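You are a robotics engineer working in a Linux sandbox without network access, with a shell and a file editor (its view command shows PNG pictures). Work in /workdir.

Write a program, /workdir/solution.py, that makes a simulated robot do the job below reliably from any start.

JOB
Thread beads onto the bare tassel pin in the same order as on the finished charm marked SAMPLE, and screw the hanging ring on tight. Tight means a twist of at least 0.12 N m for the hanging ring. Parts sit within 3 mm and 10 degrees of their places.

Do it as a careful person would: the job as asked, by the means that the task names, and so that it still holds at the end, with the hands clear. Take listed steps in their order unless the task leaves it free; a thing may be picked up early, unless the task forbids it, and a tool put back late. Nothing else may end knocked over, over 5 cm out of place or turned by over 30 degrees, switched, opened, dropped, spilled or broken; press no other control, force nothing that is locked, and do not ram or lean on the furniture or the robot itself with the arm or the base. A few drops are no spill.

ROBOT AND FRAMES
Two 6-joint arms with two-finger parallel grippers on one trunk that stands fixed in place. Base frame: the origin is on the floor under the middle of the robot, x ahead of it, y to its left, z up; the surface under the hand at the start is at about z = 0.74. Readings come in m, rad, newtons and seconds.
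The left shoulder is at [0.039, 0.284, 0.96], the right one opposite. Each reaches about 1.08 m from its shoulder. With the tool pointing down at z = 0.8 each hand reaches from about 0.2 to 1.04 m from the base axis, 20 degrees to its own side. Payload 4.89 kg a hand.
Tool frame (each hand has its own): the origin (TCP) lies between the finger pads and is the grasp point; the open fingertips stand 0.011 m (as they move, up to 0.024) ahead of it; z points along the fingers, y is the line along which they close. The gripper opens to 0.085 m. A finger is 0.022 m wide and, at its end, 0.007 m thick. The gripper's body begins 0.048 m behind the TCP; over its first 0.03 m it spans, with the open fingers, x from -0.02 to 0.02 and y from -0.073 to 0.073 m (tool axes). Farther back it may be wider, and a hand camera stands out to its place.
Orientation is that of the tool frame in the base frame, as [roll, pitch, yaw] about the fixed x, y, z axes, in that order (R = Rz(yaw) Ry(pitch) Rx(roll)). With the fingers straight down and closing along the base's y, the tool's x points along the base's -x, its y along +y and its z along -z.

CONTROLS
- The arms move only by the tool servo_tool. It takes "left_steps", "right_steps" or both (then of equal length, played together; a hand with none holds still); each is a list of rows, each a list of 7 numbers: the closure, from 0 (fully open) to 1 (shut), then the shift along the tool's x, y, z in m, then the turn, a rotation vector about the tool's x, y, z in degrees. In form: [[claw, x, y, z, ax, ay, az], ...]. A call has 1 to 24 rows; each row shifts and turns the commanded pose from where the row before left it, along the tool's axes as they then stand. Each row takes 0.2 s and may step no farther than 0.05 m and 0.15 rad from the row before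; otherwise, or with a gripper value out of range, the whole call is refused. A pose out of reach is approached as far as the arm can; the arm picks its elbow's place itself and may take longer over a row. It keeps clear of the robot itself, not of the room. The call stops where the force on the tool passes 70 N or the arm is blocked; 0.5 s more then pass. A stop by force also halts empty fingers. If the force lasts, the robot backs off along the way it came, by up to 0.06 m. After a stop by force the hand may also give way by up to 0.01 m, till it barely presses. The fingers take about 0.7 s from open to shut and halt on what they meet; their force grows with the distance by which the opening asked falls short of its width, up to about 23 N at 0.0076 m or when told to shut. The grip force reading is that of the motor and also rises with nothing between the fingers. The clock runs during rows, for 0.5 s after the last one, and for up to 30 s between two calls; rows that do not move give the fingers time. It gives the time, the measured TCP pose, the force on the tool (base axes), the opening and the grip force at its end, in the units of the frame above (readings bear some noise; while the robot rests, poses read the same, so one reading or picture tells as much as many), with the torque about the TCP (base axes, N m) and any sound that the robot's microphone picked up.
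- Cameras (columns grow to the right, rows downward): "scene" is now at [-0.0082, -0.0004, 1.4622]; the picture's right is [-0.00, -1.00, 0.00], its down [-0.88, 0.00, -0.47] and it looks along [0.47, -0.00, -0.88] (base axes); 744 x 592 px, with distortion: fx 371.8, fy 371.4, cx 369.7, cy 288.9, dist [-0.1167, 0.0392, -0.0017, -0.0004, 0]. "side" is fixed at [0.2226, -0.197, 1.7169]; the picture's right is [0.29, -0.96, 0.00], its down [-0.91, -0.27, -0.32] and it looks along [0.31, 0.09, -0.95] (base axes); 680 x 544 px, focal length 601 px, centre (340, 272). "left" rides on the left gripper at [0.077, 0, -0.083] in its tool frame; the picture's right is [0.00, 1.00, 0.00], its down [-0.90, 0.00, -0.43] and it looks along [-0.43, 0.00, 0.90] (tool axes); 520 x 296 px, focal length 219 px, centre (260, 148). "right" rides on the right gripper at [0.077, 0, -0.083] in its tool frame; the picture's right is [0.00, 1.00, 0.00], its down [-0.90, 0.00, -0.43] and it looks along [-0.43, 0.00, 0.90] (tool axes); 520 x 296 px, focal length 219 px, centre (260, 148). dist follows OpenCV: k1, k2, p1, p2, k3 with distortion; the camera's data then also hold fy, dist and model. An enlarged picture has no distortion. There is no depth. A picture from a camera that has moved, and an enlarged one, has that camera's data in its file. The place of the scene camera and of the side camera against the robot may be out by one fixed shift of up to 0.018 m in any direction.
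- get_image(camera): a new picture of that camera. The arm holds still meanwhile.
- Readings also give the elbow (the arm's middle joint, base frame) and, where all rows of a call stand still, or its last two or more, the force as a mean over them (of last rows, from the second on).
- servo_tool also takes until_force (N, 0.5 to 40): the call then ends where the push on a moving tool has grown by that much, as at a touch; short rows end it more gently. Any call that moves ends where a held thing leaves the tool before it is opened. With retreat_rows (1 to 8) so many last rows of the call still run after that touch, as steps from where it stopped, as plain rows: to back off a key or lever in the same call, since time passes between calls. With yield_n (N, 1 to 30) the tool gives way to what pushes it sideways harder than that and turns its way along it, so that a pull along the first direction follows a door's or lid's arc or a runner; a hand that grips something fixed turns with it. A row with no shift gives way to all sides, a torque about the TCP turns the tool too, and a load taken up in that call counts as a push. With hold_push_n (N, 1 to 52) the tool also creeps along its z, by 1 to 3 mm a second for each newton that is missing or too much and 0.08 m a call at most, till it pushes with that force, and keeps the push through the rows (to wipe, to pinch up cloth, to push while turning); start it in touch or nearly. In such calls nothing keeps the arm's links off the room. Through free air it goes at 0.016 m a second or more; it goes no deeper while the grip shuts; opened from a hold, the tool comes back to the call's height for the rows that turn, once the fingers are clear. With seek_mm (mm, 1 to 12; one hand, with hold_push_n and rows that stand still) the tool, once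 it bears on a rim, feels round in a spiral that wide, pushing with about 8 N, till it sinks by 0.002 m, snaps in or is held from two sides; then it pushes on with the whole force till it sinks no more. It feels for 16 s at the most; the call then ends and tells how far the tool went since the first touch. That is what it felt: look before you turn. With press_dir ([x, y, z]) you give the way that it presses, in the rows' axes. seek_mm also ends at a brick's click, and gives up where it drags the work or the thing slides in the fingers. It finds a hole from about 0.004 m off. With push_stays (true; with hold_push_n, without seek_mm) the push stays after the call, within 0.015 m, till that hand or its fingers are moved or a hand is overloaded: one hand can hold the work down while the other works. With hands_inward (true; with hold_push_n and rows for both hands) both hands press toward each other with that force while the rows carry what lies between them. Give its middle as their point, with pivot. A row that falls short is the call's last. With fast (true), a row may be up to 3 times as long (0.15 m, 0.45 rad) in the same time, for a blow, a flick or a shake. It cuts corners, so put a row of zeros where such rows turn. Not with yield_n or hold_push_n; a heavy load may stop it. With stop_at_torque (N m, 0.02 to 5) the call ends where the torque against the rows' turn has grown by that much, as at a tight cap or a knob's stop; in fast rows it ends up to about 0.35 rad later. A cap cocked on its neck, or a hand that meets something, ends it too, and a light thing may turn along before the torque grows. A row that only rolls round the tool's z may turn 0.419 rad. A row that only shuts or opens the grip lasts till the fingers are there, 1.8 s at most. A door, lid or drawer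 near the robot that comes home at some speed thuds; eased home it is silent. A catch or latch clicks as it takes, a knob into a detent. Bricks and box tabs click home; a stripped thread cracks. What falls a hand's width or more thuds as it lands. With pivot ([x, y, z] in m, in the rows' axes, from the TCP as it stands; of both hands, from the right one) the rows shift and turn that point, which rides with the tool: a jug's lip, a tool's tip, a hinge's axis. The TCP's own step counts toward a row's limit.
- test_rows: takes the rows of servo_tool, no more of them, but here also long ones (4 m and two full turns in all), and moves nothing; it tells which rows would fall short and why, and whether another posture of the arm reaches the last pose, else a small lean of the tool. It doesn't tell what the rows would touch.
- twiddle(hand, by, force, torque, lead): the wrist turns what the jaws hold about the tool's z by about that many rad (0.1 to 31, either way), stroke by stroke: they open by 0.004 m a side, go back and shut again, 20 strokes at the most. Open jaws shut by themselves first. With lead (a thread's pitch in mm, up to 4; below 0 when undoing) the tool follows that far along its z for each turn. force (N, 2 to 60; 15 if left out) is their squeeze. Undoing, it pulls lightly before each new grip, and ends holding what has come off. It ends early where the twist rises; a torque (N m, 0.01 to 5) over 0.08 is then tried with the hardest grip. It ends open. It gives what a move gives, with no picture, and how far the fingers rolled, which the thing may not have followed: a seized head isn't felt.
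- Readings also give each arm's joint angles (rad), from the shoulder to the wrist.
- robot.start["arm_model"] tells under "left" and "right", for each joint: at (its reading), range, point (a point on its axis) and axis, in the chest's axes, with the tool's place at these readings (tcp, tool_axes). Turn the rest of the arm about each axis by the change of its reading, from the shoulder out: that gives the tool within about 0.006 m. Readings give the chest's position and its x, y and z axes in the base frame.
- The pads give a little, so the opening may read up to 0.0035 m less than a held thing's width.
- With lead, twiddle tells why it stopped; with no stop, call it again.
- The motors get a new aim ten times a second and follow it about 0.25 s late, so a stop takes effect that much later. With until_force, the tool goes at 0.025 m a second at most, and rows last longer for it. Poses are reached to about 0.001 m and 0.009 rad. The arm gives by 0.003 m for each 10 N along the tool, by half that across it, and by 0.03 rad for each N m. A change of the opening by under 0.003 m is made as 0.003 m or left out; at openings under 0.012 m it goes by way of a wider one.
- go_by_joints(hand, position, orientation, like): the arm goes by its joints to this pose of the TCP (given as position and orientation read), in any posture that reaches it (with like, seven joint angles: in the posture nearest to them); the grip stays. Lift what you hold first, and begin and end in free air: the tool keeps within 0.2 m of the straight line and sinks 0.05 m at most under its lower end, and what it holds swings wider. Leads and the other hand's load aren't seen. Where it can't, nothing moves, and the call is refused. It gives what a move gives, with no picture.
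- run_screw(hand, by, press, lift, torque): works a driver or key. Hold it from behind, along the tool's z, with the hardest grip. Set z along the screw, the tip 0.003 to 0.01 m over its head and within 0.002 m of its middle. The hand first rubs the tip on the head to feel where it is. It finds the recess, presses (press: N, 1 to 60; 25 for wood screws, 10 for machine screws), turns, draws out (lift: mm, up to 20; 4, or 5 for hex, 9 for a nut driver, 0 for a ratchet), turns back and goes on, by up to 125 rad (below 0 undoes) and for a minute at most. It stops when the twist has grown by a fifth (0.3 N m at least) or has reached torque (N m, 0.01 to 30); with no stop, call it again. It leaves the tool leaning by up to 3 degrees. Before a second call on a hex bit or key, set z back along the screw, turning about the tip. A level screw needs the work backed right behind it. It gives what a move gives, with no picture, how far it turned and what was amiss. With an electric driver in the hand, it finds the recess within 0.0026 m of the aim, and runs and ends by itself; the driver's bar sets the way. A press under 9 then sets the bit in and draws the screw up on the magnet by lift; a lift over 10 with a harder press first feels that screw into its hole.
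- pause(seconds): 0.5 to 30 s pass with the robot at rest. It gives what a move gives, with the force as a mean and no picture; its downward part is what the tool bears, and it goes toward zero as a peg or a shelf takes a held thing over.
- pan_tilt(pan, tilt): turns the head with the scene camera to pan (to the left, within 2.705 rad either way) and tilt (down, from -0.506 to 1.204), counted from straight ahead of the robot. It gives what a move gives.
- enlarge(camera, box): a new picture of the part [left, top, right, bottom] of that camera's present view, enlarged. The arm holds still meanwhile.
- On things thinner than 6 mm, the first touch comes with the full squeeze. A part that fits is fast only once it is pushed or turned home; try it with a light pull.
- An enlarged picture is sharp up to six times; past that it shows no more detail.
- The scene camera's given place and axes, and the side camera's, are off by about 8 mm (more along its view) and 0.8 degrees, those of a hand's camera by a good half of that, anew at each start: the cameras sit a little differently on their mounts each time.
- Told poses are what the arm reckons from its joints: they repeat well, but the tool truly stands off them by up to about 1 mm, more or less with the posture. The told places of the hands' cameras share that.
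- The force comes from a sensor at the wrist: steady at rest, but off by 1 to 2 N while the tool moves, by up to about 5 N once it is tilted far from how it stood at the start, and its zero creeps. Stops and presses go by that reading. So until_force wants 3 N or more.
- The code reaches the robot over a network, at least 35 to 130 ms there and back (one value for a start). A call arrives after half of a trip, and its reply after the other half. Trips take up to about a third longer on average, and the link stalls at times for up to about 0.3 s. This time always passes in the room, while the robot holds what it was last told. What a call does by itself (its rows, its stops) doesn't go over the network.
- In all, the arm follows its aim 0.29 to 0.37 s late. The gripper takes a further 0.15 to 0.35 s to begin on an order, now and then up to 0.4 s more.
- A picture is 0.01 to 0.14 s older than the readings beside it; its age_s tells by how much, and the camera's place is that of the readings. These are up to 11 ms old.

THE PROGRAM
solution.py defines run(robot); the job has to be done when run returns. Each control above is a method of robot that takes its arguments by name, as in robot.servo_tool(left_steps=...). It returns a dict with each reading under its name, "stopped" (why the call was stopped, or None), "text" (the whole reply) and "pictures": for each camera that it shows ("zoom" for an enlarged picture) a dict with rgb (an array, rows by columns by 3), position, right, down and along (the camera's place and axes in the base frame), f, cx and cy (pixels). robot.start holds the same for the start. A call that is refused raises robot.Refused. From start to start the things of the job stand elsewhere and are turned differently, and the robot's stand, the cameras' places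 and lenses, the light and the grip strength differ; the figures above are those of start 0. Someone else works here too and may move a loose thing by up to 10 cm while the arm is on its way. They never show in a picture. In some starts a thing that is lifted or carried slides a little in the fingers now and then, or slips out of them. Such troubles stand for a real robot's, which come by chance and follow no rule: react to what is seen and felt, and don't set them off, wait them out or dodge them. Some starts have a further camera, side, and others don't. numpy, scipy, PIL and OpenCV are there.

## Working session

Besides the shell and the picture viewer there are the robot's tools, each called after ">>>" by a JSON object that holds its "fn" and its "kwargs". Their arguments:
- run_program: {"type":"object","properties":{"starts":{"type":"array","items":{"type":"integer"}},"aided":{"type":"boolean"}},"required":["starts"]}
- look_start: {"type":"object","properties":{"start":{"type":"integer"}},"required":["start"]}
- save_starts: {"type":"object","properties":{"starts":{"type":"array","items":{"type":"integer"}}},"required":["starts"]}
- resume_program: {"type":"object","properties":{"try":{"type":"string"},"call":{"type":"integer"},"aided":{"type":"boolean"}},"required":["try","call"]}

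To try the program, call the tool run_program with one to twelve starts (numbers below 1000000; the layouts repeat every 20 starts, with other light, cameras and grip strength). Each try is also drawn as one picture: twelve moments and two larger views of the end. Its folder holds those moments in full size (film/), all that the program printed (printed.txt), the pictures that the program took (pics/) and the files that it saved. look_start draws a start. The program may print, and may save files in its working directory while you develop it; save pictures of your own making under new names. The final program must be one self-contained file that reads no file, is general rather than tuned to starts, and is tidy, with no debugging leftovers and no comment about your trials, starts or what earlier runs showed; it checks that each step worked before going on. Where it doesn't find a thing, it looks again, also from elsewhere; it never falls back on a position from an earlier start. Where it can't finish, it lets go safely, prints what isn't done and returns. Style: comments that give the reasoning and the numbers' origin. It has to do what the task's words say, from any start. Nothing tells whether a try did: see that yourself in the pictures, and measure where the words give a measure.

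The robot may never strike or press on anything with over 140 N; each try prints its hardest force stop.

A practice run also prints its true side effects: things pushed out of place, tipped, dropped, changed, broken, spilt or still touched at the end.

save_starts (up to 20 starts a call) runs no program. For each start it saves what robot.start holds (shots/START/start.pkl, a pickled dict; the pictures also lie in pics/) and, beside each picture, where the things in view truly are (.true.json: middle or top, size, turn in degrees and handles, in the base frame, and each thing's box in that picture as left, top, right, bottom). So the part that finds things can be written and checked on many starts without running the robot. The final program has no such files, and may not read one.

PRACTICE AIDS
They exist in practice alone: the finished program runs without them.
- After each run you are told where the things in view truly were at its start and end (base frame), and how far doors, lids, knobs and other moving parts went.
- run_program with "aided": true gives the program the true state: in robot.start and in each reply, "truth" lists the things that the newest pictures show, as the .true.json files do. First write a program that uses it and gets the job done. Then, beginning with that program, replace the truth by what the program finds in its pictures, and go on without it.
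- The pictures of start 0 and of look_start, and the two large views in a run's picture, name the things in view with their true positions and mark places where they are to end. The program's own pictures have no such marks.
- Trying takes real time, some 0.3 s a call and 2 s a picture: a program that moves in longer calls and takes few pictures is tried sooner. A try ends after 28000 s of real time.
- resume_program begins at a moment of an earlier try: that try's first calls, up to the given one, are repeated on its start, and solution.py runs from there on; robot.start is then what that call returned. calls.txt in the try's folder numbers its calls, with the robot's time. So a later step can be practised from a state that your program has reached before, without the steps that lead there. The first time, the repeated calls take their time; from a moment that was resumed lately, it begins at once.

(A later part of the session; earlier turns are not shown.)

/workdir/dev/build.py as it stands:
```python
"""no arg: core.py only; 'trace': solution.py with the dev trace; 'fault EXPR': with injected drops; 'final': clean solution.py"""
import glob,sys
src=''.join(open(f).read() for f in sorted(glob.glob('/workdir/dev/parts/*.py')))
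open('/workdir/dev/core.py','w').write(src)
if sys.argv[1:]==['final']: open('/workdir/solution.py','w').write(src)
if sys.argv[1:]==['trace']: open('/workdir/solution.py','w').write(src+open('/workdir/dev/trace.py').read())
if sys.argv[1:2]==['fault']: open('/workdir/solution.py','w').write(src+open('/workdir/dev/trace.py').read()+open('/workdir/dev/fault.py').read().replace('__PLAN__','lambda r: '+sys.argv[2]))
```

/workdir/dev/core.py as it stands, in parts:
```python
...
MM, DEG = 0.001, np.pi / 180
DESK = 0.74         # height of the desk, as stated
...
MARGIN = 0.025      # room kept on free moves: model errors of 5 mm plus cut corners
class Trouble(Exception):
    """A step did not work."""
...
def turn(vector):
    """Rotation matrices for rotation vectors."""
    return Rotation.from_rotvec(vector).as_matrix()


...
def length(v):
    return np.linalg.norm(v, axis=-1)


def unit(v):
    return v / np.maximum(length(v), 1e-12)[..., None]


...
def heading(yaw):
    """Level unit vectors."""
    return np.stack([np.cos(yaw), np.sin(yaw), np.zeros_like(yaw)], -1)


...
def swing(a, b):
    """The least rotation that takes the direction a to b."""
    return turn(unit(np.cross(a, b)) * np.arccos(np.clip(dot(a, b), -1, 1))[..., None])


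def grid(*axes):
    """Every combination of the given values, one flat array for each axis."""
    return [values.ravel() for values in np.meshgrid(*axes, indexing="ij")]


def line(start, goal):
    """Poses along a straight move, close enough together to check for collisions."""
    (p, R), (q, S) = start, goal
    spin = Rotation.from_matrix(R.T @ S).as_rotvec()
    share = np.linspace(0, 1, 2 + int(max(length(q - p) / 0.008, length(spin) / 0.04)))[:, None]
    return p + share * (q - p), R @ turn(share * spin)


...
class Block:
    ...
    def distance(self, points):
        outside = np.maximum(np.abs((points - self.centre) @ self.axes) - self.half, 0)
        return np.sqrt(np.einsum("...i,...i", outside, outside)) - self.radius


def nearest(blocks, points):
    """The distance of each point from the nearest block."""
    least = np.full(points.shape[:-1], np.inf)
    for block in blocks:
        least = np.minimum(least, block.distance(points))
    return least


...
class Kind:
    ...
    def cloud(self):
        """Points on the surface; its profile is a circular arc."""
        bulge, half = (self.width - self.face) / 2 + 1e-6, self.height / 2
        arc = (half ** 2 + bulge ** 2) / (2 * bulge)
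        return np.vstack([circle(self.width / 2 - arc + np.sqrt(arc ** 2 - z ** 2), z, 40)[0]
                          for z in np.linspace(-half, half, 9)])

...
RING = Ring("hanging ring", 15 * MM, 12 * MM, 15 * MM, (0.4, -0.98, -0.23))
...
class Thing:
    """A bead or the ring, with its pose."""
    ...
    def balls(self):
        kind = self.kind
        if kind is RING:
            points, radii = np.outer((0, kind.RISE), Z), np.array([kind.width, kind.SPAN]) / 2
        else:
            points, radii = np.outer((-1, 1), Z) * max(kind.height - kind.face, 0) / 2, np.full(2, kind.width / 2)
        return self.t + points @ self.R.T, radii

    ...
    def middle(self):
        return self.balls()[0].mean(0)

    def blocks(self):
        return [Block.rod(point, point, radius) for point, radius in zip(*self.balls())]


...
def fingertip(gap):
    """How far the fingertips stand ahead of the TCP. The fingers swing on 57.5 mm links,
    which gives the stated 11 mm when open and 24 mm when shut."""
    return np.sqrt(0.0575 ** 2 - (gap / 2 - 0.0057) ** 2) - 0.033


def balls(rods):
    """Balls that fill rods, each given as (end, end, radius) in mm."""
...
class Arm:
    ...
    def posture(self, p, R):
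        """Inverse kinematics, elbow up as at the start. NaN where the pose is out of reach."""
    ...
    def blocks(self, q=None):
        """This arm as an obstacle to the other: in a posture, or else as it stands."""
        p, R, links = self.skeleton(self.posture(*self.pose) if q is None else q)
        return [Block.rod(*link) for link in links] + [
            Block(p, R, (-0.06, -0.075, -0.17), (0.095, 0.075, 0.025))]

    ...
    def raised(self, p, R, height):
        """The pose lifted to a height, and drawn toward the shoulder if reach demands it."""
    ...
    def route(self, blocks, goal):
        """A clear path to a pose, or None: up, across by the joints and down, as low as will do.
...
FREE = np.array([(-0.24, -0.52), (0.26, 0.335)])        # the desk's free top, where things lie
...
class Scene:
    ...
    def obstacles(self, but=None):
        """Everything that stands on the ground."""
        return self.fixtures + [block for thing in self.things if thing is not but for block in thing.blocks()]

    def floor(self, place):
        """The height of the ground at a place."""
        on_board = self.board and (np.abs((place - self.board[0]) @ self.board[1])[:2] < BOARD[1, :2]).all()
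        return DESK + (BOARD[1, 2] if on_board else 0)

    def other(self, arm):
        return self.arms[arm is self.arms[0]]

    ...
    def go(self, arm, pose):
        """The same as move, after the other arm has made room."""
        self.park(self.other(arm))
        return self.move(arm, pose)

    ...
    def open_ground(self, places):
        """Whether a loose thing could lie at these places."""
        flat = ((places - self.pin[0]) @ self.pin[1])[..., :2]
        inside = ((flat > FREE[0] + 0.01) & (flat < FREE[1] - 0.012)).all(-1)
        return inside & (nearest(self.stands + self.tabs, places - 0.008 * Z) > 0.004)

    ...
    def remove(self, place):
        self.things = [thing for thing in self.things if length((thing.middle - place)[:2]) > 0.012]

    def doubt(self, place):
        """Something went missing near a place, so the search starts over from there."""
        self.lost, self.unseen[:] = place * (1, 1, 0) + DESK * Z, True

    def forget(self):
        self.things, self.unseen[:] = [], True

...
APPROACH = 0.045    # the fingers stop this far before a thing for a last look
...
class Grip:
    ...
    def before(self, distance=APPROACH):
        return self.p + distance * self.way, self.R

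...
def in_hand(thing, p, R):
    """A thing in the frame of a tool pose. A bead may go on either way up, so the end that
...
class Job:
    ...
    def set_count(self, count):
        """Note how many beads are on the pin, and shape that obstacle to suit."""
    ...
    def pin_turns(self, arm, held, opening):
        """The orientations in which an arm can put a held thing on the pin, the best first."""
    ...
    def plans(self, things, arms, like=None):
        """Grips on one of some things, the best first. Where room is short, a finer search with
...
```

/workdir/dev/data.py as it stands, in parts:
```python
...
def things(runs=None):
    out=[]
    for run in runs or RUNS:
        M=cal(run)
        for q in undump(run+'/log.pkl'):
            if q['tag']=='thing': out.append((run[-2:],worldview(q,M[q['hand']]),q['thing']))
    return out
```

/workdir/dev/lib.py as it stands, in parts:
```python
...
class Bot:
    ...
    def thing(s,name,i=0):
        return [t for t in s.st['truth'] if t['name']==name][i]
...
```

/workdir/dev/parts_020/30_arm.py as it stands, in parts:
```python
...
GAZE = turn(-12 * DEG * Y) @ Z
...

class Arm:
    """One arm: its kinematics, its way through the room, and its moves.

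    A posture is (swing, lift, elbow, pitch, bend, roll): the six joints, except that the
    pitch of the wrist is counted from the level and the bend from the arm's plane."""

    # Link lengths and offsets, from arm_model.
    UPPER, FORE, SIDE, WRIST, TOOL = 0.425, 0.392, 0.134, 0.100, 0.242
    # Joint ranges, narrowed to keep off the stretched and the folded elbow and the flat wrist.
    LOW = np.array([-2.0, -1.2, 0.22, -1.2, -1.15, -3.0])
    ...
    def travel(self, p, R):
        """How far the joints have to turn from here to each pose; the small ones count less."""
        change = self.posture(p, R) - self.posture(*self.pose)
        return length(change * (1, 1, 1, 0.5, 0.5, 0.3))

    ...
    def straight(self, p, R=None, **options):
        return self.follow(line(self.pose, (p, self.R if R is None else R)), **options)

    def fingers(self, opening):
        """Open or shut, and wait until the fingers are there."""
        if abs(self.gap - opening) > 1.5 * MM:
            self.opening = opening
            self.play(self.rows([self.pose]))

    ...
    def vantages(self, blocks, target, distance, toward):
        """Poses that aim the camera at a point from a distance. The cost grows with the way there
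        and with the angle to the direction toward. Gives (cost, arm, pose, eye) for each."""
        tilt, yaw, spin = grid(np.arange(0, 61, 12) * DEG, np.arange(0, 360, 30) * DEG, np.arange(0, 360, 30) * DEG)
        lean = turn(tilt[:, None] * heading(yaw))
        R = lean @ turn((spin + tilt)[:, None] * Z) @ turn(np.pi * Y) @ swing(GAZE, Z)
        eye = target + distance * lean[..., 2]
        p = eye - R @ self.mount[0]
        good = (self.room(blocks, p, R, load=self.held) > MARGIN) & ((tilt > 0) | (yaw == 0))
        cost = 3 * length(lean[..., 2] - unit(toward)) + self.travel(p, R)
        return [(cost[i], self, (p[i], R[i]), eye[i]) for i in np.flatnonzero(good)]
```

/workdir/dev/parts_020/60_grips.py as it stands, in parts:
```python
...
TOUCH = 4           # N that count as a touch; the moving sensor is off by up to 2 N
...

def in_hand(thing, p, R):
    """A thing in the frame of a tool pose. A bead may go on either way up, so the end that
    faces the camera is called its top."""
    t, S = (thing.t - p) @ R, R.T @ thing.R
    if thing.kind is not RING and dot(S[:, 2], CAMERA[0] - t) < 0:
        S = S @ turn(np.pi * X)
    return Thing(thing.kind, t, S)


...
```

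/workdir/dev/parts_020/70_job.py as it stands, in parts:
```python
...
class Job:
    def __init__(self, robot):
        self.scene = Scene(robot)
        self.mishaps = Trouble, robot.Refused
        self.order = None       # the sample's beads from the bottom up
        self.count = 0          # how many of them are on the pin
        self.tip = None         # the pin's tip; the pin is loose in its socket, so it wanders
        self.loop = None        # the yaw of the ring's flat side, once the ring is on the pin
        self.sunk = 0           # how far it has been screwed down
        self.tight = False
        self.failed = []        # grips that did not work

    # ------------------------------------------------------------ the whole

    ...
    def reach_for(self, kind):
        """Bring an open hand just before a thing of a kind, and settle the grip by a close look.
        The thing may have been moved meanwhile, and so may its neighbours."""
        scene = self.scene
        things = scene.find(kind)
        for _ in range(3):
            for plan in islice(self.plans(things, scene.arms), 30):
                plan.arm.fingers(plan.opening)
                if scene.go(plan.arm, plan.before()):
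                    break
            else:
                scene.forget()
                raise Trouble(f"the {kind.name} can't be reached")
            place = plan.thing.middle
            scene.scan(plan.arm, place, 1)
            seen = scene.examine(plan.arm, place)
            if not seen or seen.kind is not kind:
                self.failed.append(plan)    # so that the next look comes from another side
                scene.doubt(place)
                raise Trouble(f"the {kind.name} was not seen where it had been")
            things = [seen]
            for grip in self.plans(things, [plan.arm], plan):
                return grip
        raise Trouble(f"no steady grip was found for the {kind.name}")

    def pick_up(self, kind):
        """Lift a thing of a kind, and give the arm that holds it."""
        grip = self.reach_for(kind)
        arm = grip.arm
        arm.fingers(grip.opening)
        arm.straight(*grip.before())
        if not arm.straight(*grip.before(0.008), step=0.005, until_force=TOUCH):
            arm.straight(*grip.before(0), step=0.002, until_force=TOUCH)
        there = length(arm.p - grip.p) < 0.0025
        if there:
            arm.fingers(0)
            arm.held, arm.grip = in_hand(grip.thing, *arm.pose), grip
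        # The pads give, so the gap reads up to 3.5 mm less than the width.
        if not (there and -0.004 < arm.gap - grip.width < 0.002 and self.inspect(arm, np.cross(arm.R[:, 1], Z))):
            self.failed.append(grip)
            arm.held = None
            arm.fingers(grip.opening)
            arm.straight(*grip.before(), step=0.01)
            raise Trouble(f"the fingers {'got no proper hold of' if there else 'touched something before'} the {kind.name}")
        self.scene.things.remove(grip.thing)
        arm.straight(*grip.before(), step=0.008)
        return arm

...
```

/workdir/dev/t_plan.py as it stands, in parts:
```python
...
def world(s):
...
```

View /workdir/runs/021_start129/film.png

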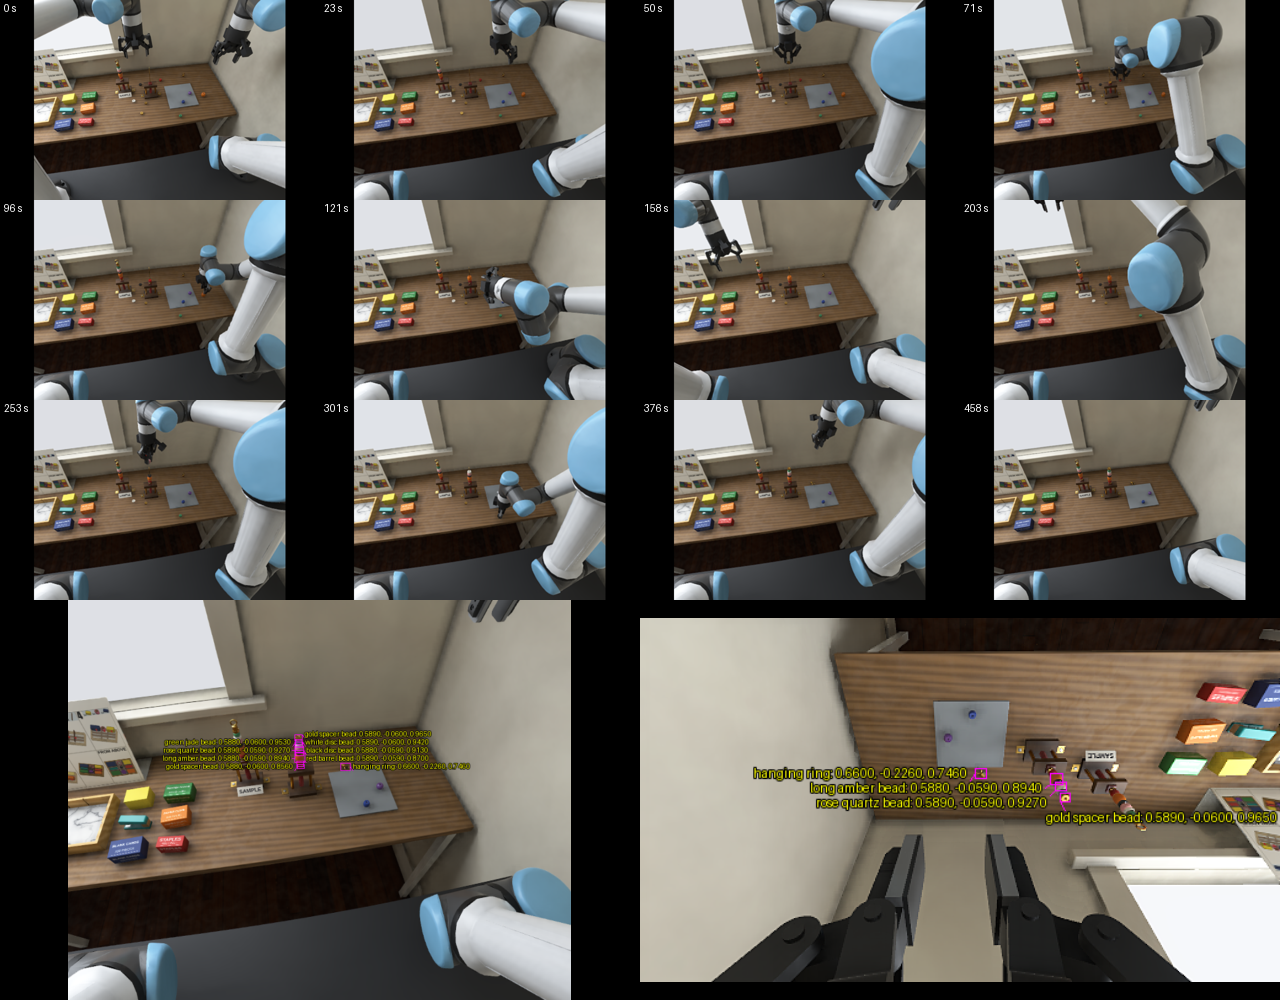

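```bash
cd /workdir; cat dev/t_plan.py; cat dev/t_why.py; ls shots | head -30
```

```text
"""plan check with truth: t_plan.py [starts]"""
import sys; sys.path.insert(0,'/workdir/dev')
from rec import *; from common import load, truth
import time
BY={k.name:k for k in KINDS+[RING]}
class Fake:
    Refused=KeyError
    def __init__(s,st): s.start=st
def world(s):
    st=load(s); T=truth(s); job=Job(Fake(st)); sc=job.scene
    pin,sm=true_frames(T); sc.set_stands(pin,sm); job.tip=pin[0]+TIP*Z
    job.order=[BY[n] for n in ('gold spacer','red barrel','long amber','black disc','rose quartz','white disc','green jade','gold spacer')]
    extra={3:([0,0,0],0),12:([0,0,0],0)}
    for t in T:
        name=t['name'].replace(' bead','')
        if 'board' in t['name']:
            sc.board=np.r_[t['centre'][:2],DESK],turn(t['yaw']*DEG*Z); sc.ground.append(Block(*sc.board,*BOARD+[(-MM,-MM,0),(MM,MM,0)]))
        if name in BY:
            R=turn(t['yaw']*DEG*Z)@turn(t['tilt']*DEG*X); c=np.array(t['centre'])
            if name=='hanging ring': c=c-R[:,2]*.0112
            if t['tilt']<1: c[2]=(DESK+.006 if t['foot_top_z'][0]>.743 else DESK)+BY[name].height/2
            sc.things.append(Thing(BY[name],c,R))
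    if sc.board is None and s%20 in (3,12):
        sc.board=np.r_[{3:(1.005,.161),12:(.922,.137)}[s%20],DESK],pin[1]; sc.ground.append(Block(*sc.board,*BOARD+[(-MM,-MM,0),(MM,MM,0)]))
    for a in sc.arms: a.p,a.R=a.skeleton(sc.PARK)[:2]
    job.set_count(0); return job,T
if __name__=='__main__':
  for s in map(int,sys.argv[1:] or range(20)):
    job,T=world(s); sc=job.scene; row=f'{s:2d} '; t0=time.time()
    for k,kind in enumerate(job.order+[RING]):
        job.set_count(k); got=None
        for i,g in enumerate(islice(job.plans([t for t in sc.things if t.kind is kind],sc.arms),30)):
            arm=g.arm; arm.gap=g.opening
            if arm.route(sc.ground+sc.obstacles()+sc.other(arm).blocks(),g.before()): got=1; break
        if not got: row+=f'| {kind.name[:3]} NONE{np.round([t for t in sc.things if t.kind is kind][0].t[:2],2).tolist()} '; continue
        row+=f"| {kind.name[:3]} {arm.name[0]}{np.degrees(np.arccos(-g.R[2,2])):.0f}"+('U' if g.way[2]==1 and g.R[2,2]>-.999 else '')+('F' if g.opening-g.width<.01 else '')+('' if job.pin_turns(arm,in_hand(g.thing,g.p,g.R),g.opening) else ' DETOUR')+(f' #{i}' if i else '')+' '
        sc.things.remove(g.thing)
    print(row,f'{time.time()-t0:.0f}s',flush=True)
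import sys; sys.path.insert(0,'/workdir/dev')
from t_plan import *
s,name=int(sys.argv[1]),sys.argv[2]
job,T=world(s); sc=job.scene
th=[t for t in sc.things if t.kind.name.startswith(name)][0]
n=job.order.index(th.kind) if th.kind is not RING else 8
for k in job.order[:n]: sc.things.remove([t for t in sc.things if t.kind is k][0])
job.set_count(n)
print('pin',sc.pin[0],'sample',sc.sample[0],'thing',th.t,'in desk frame',(th.t-sc.pin[0])@sc.pin[1])
print([(t.kind.name,((t.t-th.t)*1e3).round()[:2].tolist()) for t in sc.things])
off,pitch=grid(np.arange(0,360,5)*DEG,np.arange(-30,31,1)*DEG); w=th.kind.width
p,R,hold=placings(th.t,w,w+.007,off,pitch,sc.ground); print(len(p))
for arm in sc.arms:
    q=arm.posture(p,R); ok=((q>arm.LOW+.04)&(q<arm.HIGH-.04)).all(-1); print(arm.name,'ik',ok.sum())
    if not ok.any(): continue
    groups=dict(ground=sc.ground,**{f'w{i}':[b] for i,b in enumerate(sc.walls)},stands=sc.stands,sample=sc.charms[:1],pin=sc.charms[1:],loose=[b for t in sc.things if t is not th for b in t.blocks()])
    rooms={k:np.min([arm.room(b,p+d*Z,R,w+.007*(k!='ground')) for d in (0,APPROACH)],0) for k,b in groups.items()}
    tot=np.min([v+(.0015 if k=='ground' else 0) for k,v in rooms.items()],0)
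    for i in np.argsort(-tot)[:10]:
        print('  lean',round(np.degrees(np.arccos(-R[i,2,2]))),'hold',round(hold[i]*1e3,1),q[i].round(2),{k:float(round(v[i]*1e3,1)) for k,v in rooms.items() if v[i]<.02})
0
1
10
11
12
13
14
15
16
17
18
19
2
3
4
5
6
7
8
9
```

```bash
cd /workdir; cat > dev/t_drop.py <<'E'
"""monte carlo: how often is a dropped thing ungrippable? t_drop.py seed count"""
import sys; sys.path.insert(0,'/workdir/dev')
from t_plan import *
def case(seed):
    r=np.random.default_rng(seed); s=int(r.integers(20)); job,T=world(s); sc=job.scene
    k=int(r.integers(9)); kinds=job.order+[RING]; kind=kinds[k]
    for kk in kinds[:k]: sc.things.remove([t for t in sc.things if t.kind is kk][0])
    job.set_count(k); th=[t for t in sc.things if t.kind is kind][0]; sc.things.remove(th)
    while True:
        u=r.uniform(); c=th.t*(1-u)+sc.pin[0]*u+r.normal(0,.07,3); c[2]=DESK+.01
        lying=r.uniform()<(.1 if kind.height<.01 else .5)
        R=turn(r.uniform(0,7)*Z)@((turn(104*DEG*Y)@turn(90*DEG*Z) if kind is RING else turn(90*DEG*Y)) if lying else np.eye(3))
        c[2]=sc.floor(c)-(kind.cloud@R.T)[:,2].min()
        new=Thing(kind,c,R); pts=c+(np.vstack([kind.cloud,kind.loop]) if kind is RING else kind.cloud)@R.T
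        flat=((c-sc.pin[0])@sc.pin[1])[:2]
        if (flat>FREE[0]).all() and (flat<FREE[1]).all() and nearest(sc.obstacles()+sc.ground[1:],pts+1.1*MM*Z*(sc.floor(c)>DESK)).min()>0: break
    sc.things.append(new); return s,job,new,lying,flat
if __name__=='__main__':
  C=Counter()
  for seed in range(int(sys.argv[1]),int(sys.argv[1])+int(sys.argv[2])):
    s,job,new,lying,flat=case(seed); sc=job.scene; got=None
    for i,g in enumerate(islice(job.plans([new],sc.arms),30)):
        arm=g.arm; arm.gap=g.opening
        if arm.route(sc.ground+sc.obstacles()+sc.other(arm).blocks(),g.before()): got=1; break
    res='NONE' if not got else 'ok' if job.pin_turns(arm,in_hand(g.thing,g.p,g.R),g.opening) else 'detour'
    C[res]+=1
    if res=='NONE' or not sc.open_ground(new.middle*(1,1,0)+(DESK+.01)*Z):
        d=lambda b: round(float(nearest(b,new.middle[None])[0])*1e3)
        print(seed,'layout',s,new.kind.name,'lying' if lying else 'up',res,'open',sc.open_ground(new.middle*(1,1,0)+(DESK+.01)*Z),(flat*1e3).round(),'stand',d(sc.stands),'board',d(sc.ground[-1:]),'tabs',d(sc.tabs),'wall',d(sc.walls),'things',d([b for t in sc.things if t is not new for b in t.blocks()]),flush=True)
  print(C)
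E
(OMP_NUM_THREADS=1 timeout 550 python dev/t_drop.py 0 150 > /tmp/d0.txt 2>&1 &  OMP_NUM_THREADS=1 timeout 550 python dev/t_drop.py 150 150 > /tmp/d1.txt 2>&1; wait); cat /tmp/d0.txt /tmp/d1.txt
```

```text
12 layout 12 long amber lying NONE open True [ 63. -19.] stand 30 board 80 tabs 51 wall 192 things 42
13 layout 17 gold spacer up NONE open True [47.  6.] stand 14 board 105 tabs 34 wall 208 things 31
28 layout 13 gold spacer up NONE open True [ 37. 109.] stand 16 board 205 tabs 10 wall 211 things 199
29 layout 18 gold spacer lying NONE open True [-29.  62.] stand 17 board 161 tabs 18 wall 263 things 53
42 layout 1 green jade up NONE open True [  5. 113.] stand 15 board 212 tabs 42 wall 217 things 182
88 layout 10 red barrel lying NONE open True [-49. -26.] stand 16 board 81 tabs 37 wall 290 things 79
89 layout 17 white disc up NONE open True [50. 11.] stand 17 board 110 tabs 37 wall 205 things 25
93 layout 19 hanging ring lying NONE open True [54. 81.] stand 39 board 192 tabs 18 wall 191 things 319
112 layout 3 red barrel lying NONE open True [-46.  11.] stand 13 board 152 tabs 34 wall 280 things 45
133 layout 10 hanging ring lying NONE open True [-39. -61.] stand 20 board 42 tabs 19 wall 287 things 138
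136 layout 19 red barrel up NONE open True [236. -17.] stand 202 board 206 tabs 202 wall 19 things 119
Counter({'ok': 131, 'NONE': 11, 'detour': 8})
159 layout 17 gold spacer lying NONE open True [-49.  15.] stand 16 board 114 tabs 37 wall 282 things 116
182 layout 15 red barrel lying NONE open True [190.  90.] stand 104 board 231 tabs 118 wall 65 things 115
191 layout 2 hanging ring up NONE open True [ 42. -42.] stand 9 board 151 tabs 31 wall 213 things 158
216 layout 19 hanging ring up NONE open True [70. 91.] stand 34 board 199 tabs 17 wall 179 things 328
218 layout 11 hanging ring lying NONE open True [ 53. -68.] stand 25 board 40 tabs 41 wall 201 things 196
245 layout 19 black disc up NONE open True [107. 155.] stand 15 board 267 tabs 35 wall 148 things 147
274 layout 10 hanging ring up NONE open True [177.  73.] stand 99 board 211 tabs 109 wall 78 things 373
296 layout 1 white disc up NONE open True [ 46. -33.] stand 14 board 66 tabs 34 wall 209 things 157
Counter({'ok': 135, 'NONE': 8, 'detour': 7})
```

```bash
cd /workdir; cat > dev/t_push.py <<'E'
import sys; sys.path.insert(0,'/workdir/dev')
from t_drop import *
def pushes(scene, arm, thing, far=0.05):
    others = scene.obstacles(but=thing); steps = [b for b in scene.ground[1:] if b.distance(thing.t - 0.0*Z) > 0]
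    tilt, yaw, spin = grid(np.arange(0, 61, 15) * DEG, np.arange(0, 360, 30) * DEG, np.arange(0, 360, 30) * DEG)
    R = turn(tilt[:, None] * heading(yaw)) @ turn((spin + tilt)[:, None] * Z) @ turn(np.pi * Y)
    points, radii = thing.balls()
    tips = np.stack(grid((-0.011, 0.011), (-0.0075, 0.0075), [fingertip(0)]), -1) @ R.swapaxes(1, 2)
    for way in heading(np.arange(0, 360, 15) * DEG):
        track = points + np.linspace(0, far, 6)[:, None, None] * way
        gap = (nearest(others, track) - radii).min(1)
        if gap.min() < min(gap[0], 0) - 2*MM or not scene.open_ground(track[-1,0]*(1,1,0)+(DESK+.01)*Z) or scene.floor(track[-1,0]) > scene.floor(thing.t): continue
        low = tips[np.arange(len(R)), :, :].mean(1)
        p = thing.middle - low
        p = p - way * ((tips - low[:, None]) @ way).max(1)[:, None] - way * (((thing.middle - points) @ way + radii).max() + 3 * MM)
        p[:, 2] = scene.floor(thing.t) + 5 * MM - tips[..., 2].min(1)
        room = np.min([arm.room(others, p + s, R, 0) for s in (APPROACH * Z, 0 * Z, far / 2 * way, far * way)] + [arm.room(scene.ground, p, R, 0) + 2*MM], 0)
        for i in np.flatnonzero(room > 2 * MM):
            yield max(0.012 - room[i], 0) / 0.004 + tilt[i] / (20 * DEG) - 100 * min(gap[-1], 0.05), arm, p[i], R[i], way
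def grippable(job,new):
    sc=job.scene
    for i,g in enumerate(islice(job.plans([new],sc.arms),30)):
        arm=g.arm; arm.gap=g.opening
        if arm.route(sc.ground+sc.obstacles()+sc.other(arm).blocks(),g.before()): return True
for seed in map(int,sys.argv[1:]):
    s,job,new,lying,flat=case(seed); sc=job.scene; row=f'{seed} {new.kind.name} {(flat*1e3).round()} '; t0=time.time()
    for n in range(3):
        o=sorted((x for a in sc.arms for x in pushes(sc,a,new)),key=lambda x:x[0])
        for c,arm,p,R,way in o[:30]:
            arm.gap=0
            if arm.route(sc.ground+sc.obstacles()+sc.other(arm).blocks(),(p+APPROACH*Z,R)): break
        else: row+=f'no push ({len(o)})'; break
        new.t=new.t+way*.045; row+=f'push {(way@sc.pin[1]).round(1)[:2]} lean {np.degrees(np.arccos(-R[2,2])):.0f} ({len(o)}) '
        if grippable(job,new): row+='OK'; break
    print(row,f'{time.time()-t0:.0f}s',flush=True)
E
(OMP_NUM_THREADS=1 timeout 550 python dev/t_push.py 12 13 28 29 42 88 89 93 112 133 > /tmp/d0.txt 2>&1 &  OMP_NUM_THREADS=1 timeout 550 python dev/t_push.py 136 159 182 191 216 218 245 274 296 > /tmp/d1.txt 2>&1; wait); cat /tmp/d0.txt /tmp/d1.txt
```

```text
12 long amber [ 63. -19.] push [-0.3 -1. ] lean 15 (5) push [-0.7 -0.7] lean 15 (18) OK 10s
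13 gold spacer [47.  6.] push [ 0.3 -1. ] lean 30 (22) OK 9s
28 gold spacer [ 37. 109.] push [1. 0.] lean 30 (3) push [ 1.  -0.3] lean 30 (37) OK 30s
29 gold spacer [-29.  62.] push [0.9 0.5] lean 15 (673) OK 17s
42 green jade [  5. 113.] push [-1.   0.3] lean 45 (160) OK 14s
88 red barrel [-49. -26.] push [-0. -1.] lean 30 (759) OK 15s
89 white disc [50. 11.] push [ 0.5 -0.9] lean 30 (13) OK 8s
93 hanging ring [54. 81.] push [ 0.7 -0.7] lean 45 (77) OK 10s
112 red barrel [-46.  11.] push [-0. -1.] lean 30 (164) push [-0. -1.] lean 30 (516) OK 16s
133 hanging ring [-39. -61.] push [ 0.5 -0.9] lean 30 (1703) push [-1.  0.] lean 15 (139) push [-1.  0.] lean 15 (311)  28s
136 red barrel [236. -17.] push [-0.3 -1. ] lean 45 (77) OK 4s
159 gold spacer [-49.  15.] no push (872) 35s
182 red barrel [190.  90.] no push (149) 46s
191 hanging ring [ 42. -42.] push [0.9 0.5] lean 45 (223) OK 14s
216 hanging ring [70. 91.] push [ 0.9 -0.5] lean 45 (151) OK 12s
218 hanging ring [ 53. -68.] push [1.  0.3] lean 15 (1561) OK 12s
245 black disc [107. 155.] no push (0) 9s
274 hanging ring [177.  73.] push [-0.3  1. ] lean 45 (310) OK 20s
296 white disc [ 46. -33.] push [-0. -1.] lean 30 (301) OK 11s
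```

```bash
cd /workdir; grep "identify" runs/021_start125/trace.txt | head -24 | cut -c1-150; grep -c "" runs/021_start125/trace.txt; grep "NO ROUTE\|UNABLE" runs/02[01]_*/trace.txt runs/019*/trace.txt | cut -c1-150 | head -30
```

```text
[33 t=21] identify red barrel [700.0, -242.0, 750.0] tilt 0/0 err [1.5, 1.9, 0.0]
[34 t=21] identify purple amethyst [530.0, -328.0, 750.0] tilt 0/0 err [0.8, 2.3, 0.0]
[35 t=21] identify rose quartz [598.0, -244.0, 750.0] tilt 0/0 err [0.4, 1.8, 0.1]
[36 t=21] identify blue barrel [464.0, -268.0, 750.0] tilt 0/0 err [0.4, 1.8, 0.0]
[37 t=21] identify hanging ring [552.0, -226.0, 750.0] tilt 0/0 err [0.5, 1.5, 0.2]
[38 t=21] identify black disc [504.0, -250.0, 750.0] tilt 12/0 err [-0.7, 2.5, -2.3]
[42 t=27] identify green jade [558.0, 156.0, 750.0] tilt 0/0 err [0.0, 0.7, 0.0]
[43 t=27] identify white disc [416.0, -70.0, 750.0] tilt 0/0 err [-0.3, 0.2, 0.5]
[44 t=27] identify gold spacer [514.0, -54.0, 750.0] tilt 0/0 err [-0.3, -0.2, 0.5]
[45 t=27] identify gold spacer [520.0, 52.0, 750.0] tilt 0/0 err [0.4, -0.4, 0.5]
[50 t=35] identify gold spacer [521.4, 52.6, 744.5] tilt 0/0 err [0.5, -0.3, 0.5]
[67 t=59] identify gold spacer [588.4, -60.2, 856.0] tilt 0/0 err [0.2, 0.5, -0.0]
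[72 t=64] identify None [634.0, -324.0, 750.0] None
[73 t=64] identify None [632.0, -294.0, 750.0] None
[74 t=64] identify red barrel [700.5, -243.1, 749.0] tilt 0/0 err [-0.2, 0.6, -0.1]
[105 t=97] identify long amber [660.0, -20.0, 750.0] tilt 0/0 err [-0.2, 0.9, 0.0]
[111 t=107] identify None [610.0, -164.0, 750.0] None
[112 t=107] identify long amber [660.8, -19.1, 755.0] tilt 0/0 err [0.3, 0.4, 0.1]
[129 t=131] identify long amber [588.4, -59.4, 893.5] tilt 0/0 err [0.6, 0.3, -0.4]
[133 t=134] identify white disc [418.0, -70.0, 750.0] tilt 0/0 err [1.0, 0.4, 0.5]
[134 t=134] identify hanging ring [554.0, -230.0, 750.0] tilt 0/0 err [0.9, -0.4, 0.2]
[135 t=134] identify rose quartz [600.0, -250.0, 750.0] tilt 0/0 err [0.7, -0.4, 0.0]
[136 t=134] identify gold spacer [516.0, -56.0, 750.0] tilt 0/0 err [0.9, 0.1, 0.5]
[137 t=134] identify black disc [506.0, -252.0, 750.0] tilt 0/0 err [0.8, -0.2, 0.5]
245
runs/019_start12/trace.txt:[117 t=112] NO ROUTE left [915.1, -54.6, 812.5] [846.4, 265.4, 1035.2]
runs/019_start18/trace.txt:[276 t=356] NO ROUTE left [487.8, -109.5, 1037.2] [335.6, -150.0, 1085.6]
runs/019_start18/trace.txt:[276 t=356] NO ROUTE left [487.8, -109.5, 1037.2] [318.3, -165.2, 1066.5]
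runs/019_start3/trace.txt:[72 t=56] NO ROUTE left [943.5, 1.8, 805.9] [863.4, 276.1, 1032.4]
```

```bash
cd /workdir; python - <<'E'
import re
def sub(f,a,b):
    p='/workdir/dev/parts/'+f; s=open(p).read(); assert s.count(a)==1,(f,a,s.count(a)); open(p,'w').write(s.replace(a,b))
sub('30_arm.py','''        tilt, yaw, spin = grid(np.arange(0, 61, 12) * DEG, np.arange(0, 360, 30) * DEG, np.arange(0, 360, 30) * DEG)
        lean = turn(tilt[:, None] * heading(yaw))
        R = lean @ turn((spin + tilt)[:, None] * Z) @ turn(np.pi * Y) @ swing(GAZE, Z)
        eye = target + distance * lean[..., 2]
        p = eye - R @ self.mount[0]
        good = (self.room(blocks, p, R, load=self.held) > MARGIN) & ((tilt > 0) | (yaw == 0))
        cost = 3 * length(lean[..., 2] - unit(toward)) + self.travel(p, R)
''','''        R = leanings() @ swing(GAZE, Z)
        eye = target - distance * R @ GAZE
        p = eye - R @ self.mount[0]
        good = self.room(blocks, p, R, load=self.held) > MARGIN
        cost = 3 * length(R @ GAZE + unit(toward)) + self.travel(p, R)
''')
sub('30_arm.py','''class Arm:
''','''def leanings():
    """Orientations of a tool that points down or leans by up to 60 degrees, turned every way."""
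    around = np.arange(0, 360, 30) * DEG
    tilt, yaw, spin = grid(np.arange(0, 61, 12) * DEG, around, around)
    R = turn(tilt[:, None] * heading(yaw)) @ turn((spin + tilt)[:, None] * Z) @ turn(np.pi * Y)
    return R[(tilt > 0) | (yaw == 0)]


class Arm:
''')
sub('60_grips.py','''def in_hand(''','''def pushes(scene, arm, thing):
    """The ways in which an arm's shut fingers can slide a thing by 5 cm over free ground, as
    (cost, arm, pose, shift). The room that the thing gains counts against their cost."""
    obstacles, floor, R = scene.obstacles(but=thing), scene.floor(thing.t), leanings()
    edges = [block for block in scene.ground if block.centre[2] > floor]
    points, radii = thing.balls()
    tips = np.stack(grid((-0.011, 0.011), (-0.0075, 0.0075), [fingertip(0)]), -1) @ R.swapaxes(1, 2)
    for way in heading(np.arange(0, 360, 15) * DEG):
        shift = 0.05 * way
        free = (nearest(obstacles + edges, points + np.linspace(0, shift, 6)[:, None]) - radii).min(1)
        if free.min() < min(free[0], 0) - 2 * MM or not scene.open_ground(thing.middle + shift):
            continue
        # The tips start 4 mm behind the thing; 7 mm up, they clear the board and meet the flattest bead.
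        behind = ((thing.middle - points) @ way + radii).max() + 4 * MM + ((tips - tips.mean(1)[:, None]) @ way).max(1)
        p = thing.middle - tips.mean(1) - behind[:, None] * way
        p[:, 2] = floor + 7 * MM - tips[..., 2].min(1)
        room = np.min([arm.room(obstacles, p + step, R, 0) for step in (APPROACH * Z, 0, shift / 2, shift)], 0)
        cost = np.maximum(0.012 - room, 0) / 0.004 + 4 * length(R[..., 2] + Z) - min(free[-1], 0.05) / 0.01
        for i in np.flatnonzero((room > 2 * MM) & (arm.room(scene.ground, p, R, 0) > 0.5 * MM)):
            yield cost[i], arm, (p[i], R[i]), shift


def in_hand(''')
sub('70_job.py','''            else:
                scene.forget()
                raise Trouble(f"the {kind.name} can't be reached")
''','''            else:
                if self.stuck is kind:      # a fresh look has not helped
                    self.nudge(things[0])
                self.stuck = kind
                scene.doubt(things[0].t)
                scene.forget()
                raise Trouble(f"no grip reaches the {kind.name} where it lay")
''')
sub('70_job.py','''    def pick_up(self, kind):''','''    def nudge(self, thing):
        """Slide a thing out of a corner with the shut fingers."""
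        options = [push for arm in self.scene.arms for push in pushes(self.scene, arm, thing)]
        for _, arm, (p, R), shift in sorted(options, key=lambda push: push[0])[:150:5]:
            arm.fingers(0)
            if self.scene.go(arm, (p + APPROACH * Z, R)):
                if not arm.straight(p, step=0.003, until_force=TOUCH):
                    arm.straight(p + shift, step=0.002, until_force=TOUCH)
                return arm.straight(arm.p + APPROACH * Z, step=0.01)

    def pick_up(self, kind):''')
sub('70_job.py','''        self.failed = []        # grips that did not work
''','''        self.failed = []        # grips that did not work
        self.stuck = None       # the kind for which there last was no grip
''')
E
python dev/build.py; cat > dev/t_push.py <<'E'
import sys; sys.path.insert(0,'/workdir/dev')
from t_drop import *
def grippable(job,new):
    sc=job.scene
    for i,g in enumerate(islice(job.plans([new],sc.arms),30)):
        arm=g.arm; arm.gap=g.opening
        if arm.route(sc.ground+sc.obstacles()+sc.other(arm).blocks(),g.before()): return True
for seed in map(int,sys.argv[1:]):
    s,job,new,lying,flat=case(seed); sc=job.scene; row=f'{seed} {new.kind.name} {(flat*1e3).round()} '; t0=time.time()
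    for n in range(4):
        o=sorted((x for a in sc.arms for x in pushes(sc,a,new)),key=lambda x:x[0])
        for k,(c,arm,(p,R),way) in enumerate(o[:150:5]):
            arm.gap=0
            if arm.route(sc.ground+sc.obstacles()+sc.other(arm).blocks(),(p+APPROACH*Z,R)): break
        else: row+=f'no push ({len(o)})'; break
        new.t=new.t+way*.9; row+=f'push {(way@sc.pin[1]*20).round(1)[:2]} lean {np.degrees(np.arccos(-R[2,2])):.0f} (#{k} of {len(o)}) '
        if grippable(job,new): row+='OK'; break
    print(row,f'{time.time()-t0:.0f}s',flush=True)
E
(OMP_NUM_THREADS=1 timeout 550 python dev/t_push.py 12 13 28 29 42 88 89 93 112 133 > /tmp/d0.txt 2>&1 &  OMP_NUM_THREADS=1 timeout 550 python dev/t_push.py 136 159 182 191 216 218 245 274 296 > /tmp/d1.txt 2>&1; wait); cat /tmp/d0.txt /tmp/d1.txt
```

```text
12 long amber [ 63. -19.] no push (0) 4s
13 gold spacer [47.  6.] push [ 0.3 -1. ] lean 24 (#1 of 42) OK 9s
28 gold spacer [ 37. 109.] push [-1.  0.] lean 60 (#0 of 1) OK 7s
29 gold spacer [-29.  62.] push [0.7 0.7] lean 12 (#0 of 809) OK 13s
42 green jade [  5. 113.] push [-1.   0.3] lean 48 (#2 of 168) OK 10s
88 red barrel [-49. -26.] push [-0. -1.] lean 24 (#7 of 1236) OK 17s
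89 white disc [50. 11.] push [ 0.3 -1. ] lean 24 (#0 of 20) OK 7s
93 hanging ring [54. 81.] push [ 0.7 -0.7] lean 36 (#0 of 109) OK 8s
112 red barrel [-46.  11.] push [0. 1.] lean 24 (#13 of 288) OK 14s
133 hanging ring [-39. -61.] push [-1.   0.3] lean 24 (#0 of 1308) OK 5s
136 red barrel [236. -17.] push [0. 1.] lean 48 (#0 of 90) push [0. 1.] lean 36 (#0 of 6) no push (1) 22s
159 gold spacer [-49.  15.] push [-0.3  1. ] lean 36 (#12 of 1297) OK 20s
182 red barrel [190.  90.] push [ 0.3 -1. ] lean 60 (#17 of 172) OK 28s
191 hanging ring [ 42. -42.] push [1.  0.3] lean 36 (#0 of 413) OK 10s
216 hanging ring [70. 91.] push [ 0.9 -0.5] lean 36 (#0 of 191) OK 9s
218 hanging ring [ 53. -68.] push [0.9 0.5] lean 12 (#0 of 1856) OK 9s
245 black disc [107. 155.] no push (0) 7s
274 hanging ring [177.  73.] push [ 0.3 -1. ] lean 48 (#11 of 435) OK 20s
296 white disc [ 46. -33.] push [0.7 0.7] lean 24 (#0 of 420) OK 9s
```

```bash
cd /workdir; cat > /tmp/why.py <<'E'
import sys; sys.path.insert(0,'/workdir/dev')
from t_drop import *
for seed in map(int,sys.argv[1:]):
    s,job,new,lying,flat=case(seed); sc=job.scene
    P=list(job.plans([new],sc.arms)); print(seed,new.kind.name,lying,(flat*1e3).round(),'plans',len(P))
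    def show(arm,pose):
        bl=sc.ground+sc.obstacles()+sc.other(arm).blocks()
        top=arm.raised(*pose,DESK+.4); p,R=line(pose,top); room=arm.room(bl,p,R,spare=0)
        print('   ',arm.name,arm.posture(*pose).round(2),'room up',(room[::3]*1e3).round(), bool(arm.route(bl,pose)))
    for g in P[:30:10]: g.arm.gap=g.opening; show(g.arm,g.before())
    o=sorted((x for a in sc.arms for x in pushes(sc,a,new)),key=lambda x:x[0]); print('  pushes')
    for c,arm,(p,R),way in o[:15:5]: arm.gap=0; show(arm,(p+APPROACH*Z,R))
E
OMP_NUM_THREADS=1 python /tmp/why.py 88 112 159 182 274 13 29 42
```

```text
88 red barrel True [-49. -26.] plans 0
  pushes
    left [-0.74  0.66  1.91  0.49  0.41  1.87] room up [27. 18. 20. 33. 36. 36. 36. 36. 40. 54. 73. 85. 85. 85.] False
    left [-0.74  0.66  1.91  0.49  0.41  2.92] room up [27. 18. 20. 33. 36. 36. 36. 36. 40. 54. 73. 85. 85. 85.] False
    left [-0.6   0.63  2.04  0.63  0.05  0.35] room up [23. 18. 20. 34. 36. 36. 36. 36. 40. 54. 71. 85. 85. 85.] False
112 red barrel True [-46.  11.] plans 0
  pushes
    right [0.59 1.2  0.76 0.58 0.26 0.04] room up [19. 12. 15. 33. 42. 43. 45. 46. 49. 61. 78. 85. 85. 85.] False
    right [0.57 1.21 0.89 0.78 0.35 0.4 ] room up [14.  5. 11. 28. 33. 33. 33. 33. 36. 50. 69. 85. 85. 85.] False
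    right [ 0.7   1.23  0.73  0.62 -0.1  -0.49] room up [17.  9. 14. 33. 47. 48. 49. 50. 54. 66. 83. 85. 85. 85.] False
159 gold spacer True [-49.  15.] plans 0
  pushes
    right [ 0.4   0.58  2.14  0.59 -0.23 -0.3 ] room up [12.  3.  9. 10. 10. 11. 12. 18. 28. 45. 64. 84. 85. 85.] False
    left [-0.77  0.84  1.7   0.67  0.54 -1.41] room up [12.  3. 11. 10. 10. 11. 13. 21. 31. 46. 63. 83. 85. 75.] False
    right [ 0.48  0.71  2.13  0.78 -0.35 -2.07] room up [11.  2. 11. 13. 13. 15. 16. 22. 33. 48. 67. 85. 85. 85.] False
182 red barrel True [190.  90.] plans 8
    right [ 0.27  0.87  1.59  0.61  0.36 -0.47] room up [23. 23. 11.  9. -1. -1. -1.  8. 20. 20. 20. 20. 20. 20. 20.] False
  pushes
    right [0.19 0.92 1.51 0.63 0.6  0.08] room up [ 14.   0.  -3. -11. -12. -12.  -7.   1.   1.   1.   1.   1.   1.   1.] False
    right [ 0.22  1.02  1.53  0.86  0.69 -2.59] room up [18. 18. 12.  1. -1. -1.  1. 19. 19. 19. 19. 19. 19. 19.] False
    right [0.15 0.99 1.6  0.82 0.74 2.58] room up [33. 24. 15.  1.  1.  1.  5. 17. 21. 21. 21. 21. 21. 21.] False
274 hanging ring False [177.  73.] plans 0
  pushes
    right [0.17 0.85 1.66 0.62 0.61 2.15] room up [31. 33. 27. 22. 22. 22. 23. 31. 44. 44. 44. 44. 44. 44.] False
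    right [0.16 0.87 1.63 0.61 0.61 1.62] room up [27. 19. 17. 11.  9.  9.  9. 24. 36. 36. 36. 36. 36. 36.] False
    right [ 0.17  0.86  1.66  0.62  0.61 -2.04] room up [30. 28. 27. 18. 17. 17. 18. 31. 41. 41. 41. 41. 41. 41.] False
13 gold spacer False [47.  6.] plans 0
  pushes
    right [ 0.27  0.9   1.04 -0.41  0.11 -2.26] room up [14.  7.  7. 17. 17. 18. 18. 20. 32. 42. 43. 45. 46. 48.] False
    right [ 0.34  0.94  0.98 -0.41 -0.07  2.56] room up [10.  6.  5. 13.  9.  9.  7.  9. 20. 37. 57. 62. 65. 68.] True
    right [ 0.28  0.89  1.06 -0.41 -0.1  -2.73] room up [ 7.  6.  9. 19. 18. 18. 17. 18. 29. 42. 47. 48. 50. 51.] True
29 gold spacer True [-29.  62.] plans 0
  pushes
    left [-0.65  0.48  1.96  0.19 -0.08  2.8 ] room up [18. 17. 16. 23. 37. 49. 50. 50. 51. 59. 74. 85. 85. 85.] True
    left [-0.61  0.49  1.93  0.12 -0.17  0.74] room up [ 5. 12. 14. 18. 31. 46. 47. 50. 50. 58. 73. 85. 85. 85.] True
    left [-0.72  0.5   2.09  0.41  0.08  2.54] room up [26. 18. 18. 32. 51. 51. 51. 51. 52. 62. 78. 85. 85. 85.] False
42 green jade False [  5. 113.] plans 0
  pushes
    left [-0.42  0.74  1.76  0.59  0.24  1.12] room up [15. 11. 11. 27. 39. 40. 40. 40. 40. 43. 54. 71. 85. 85.] False
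    right [ 0.56  0.83  1.55  0.55 -0.32  2.46] room up [24. 15. 17. 29. 44. 47. 47. 47. 47. 49. 58. 73. 85. 85.] False
    right [ 0.59  0.9   1.61  0.74 -0.43  0.63] room up [15. 17. 20. 31. 42. 46. 49. 49. 49. 53. 61. 75. 85. 85.] True
```

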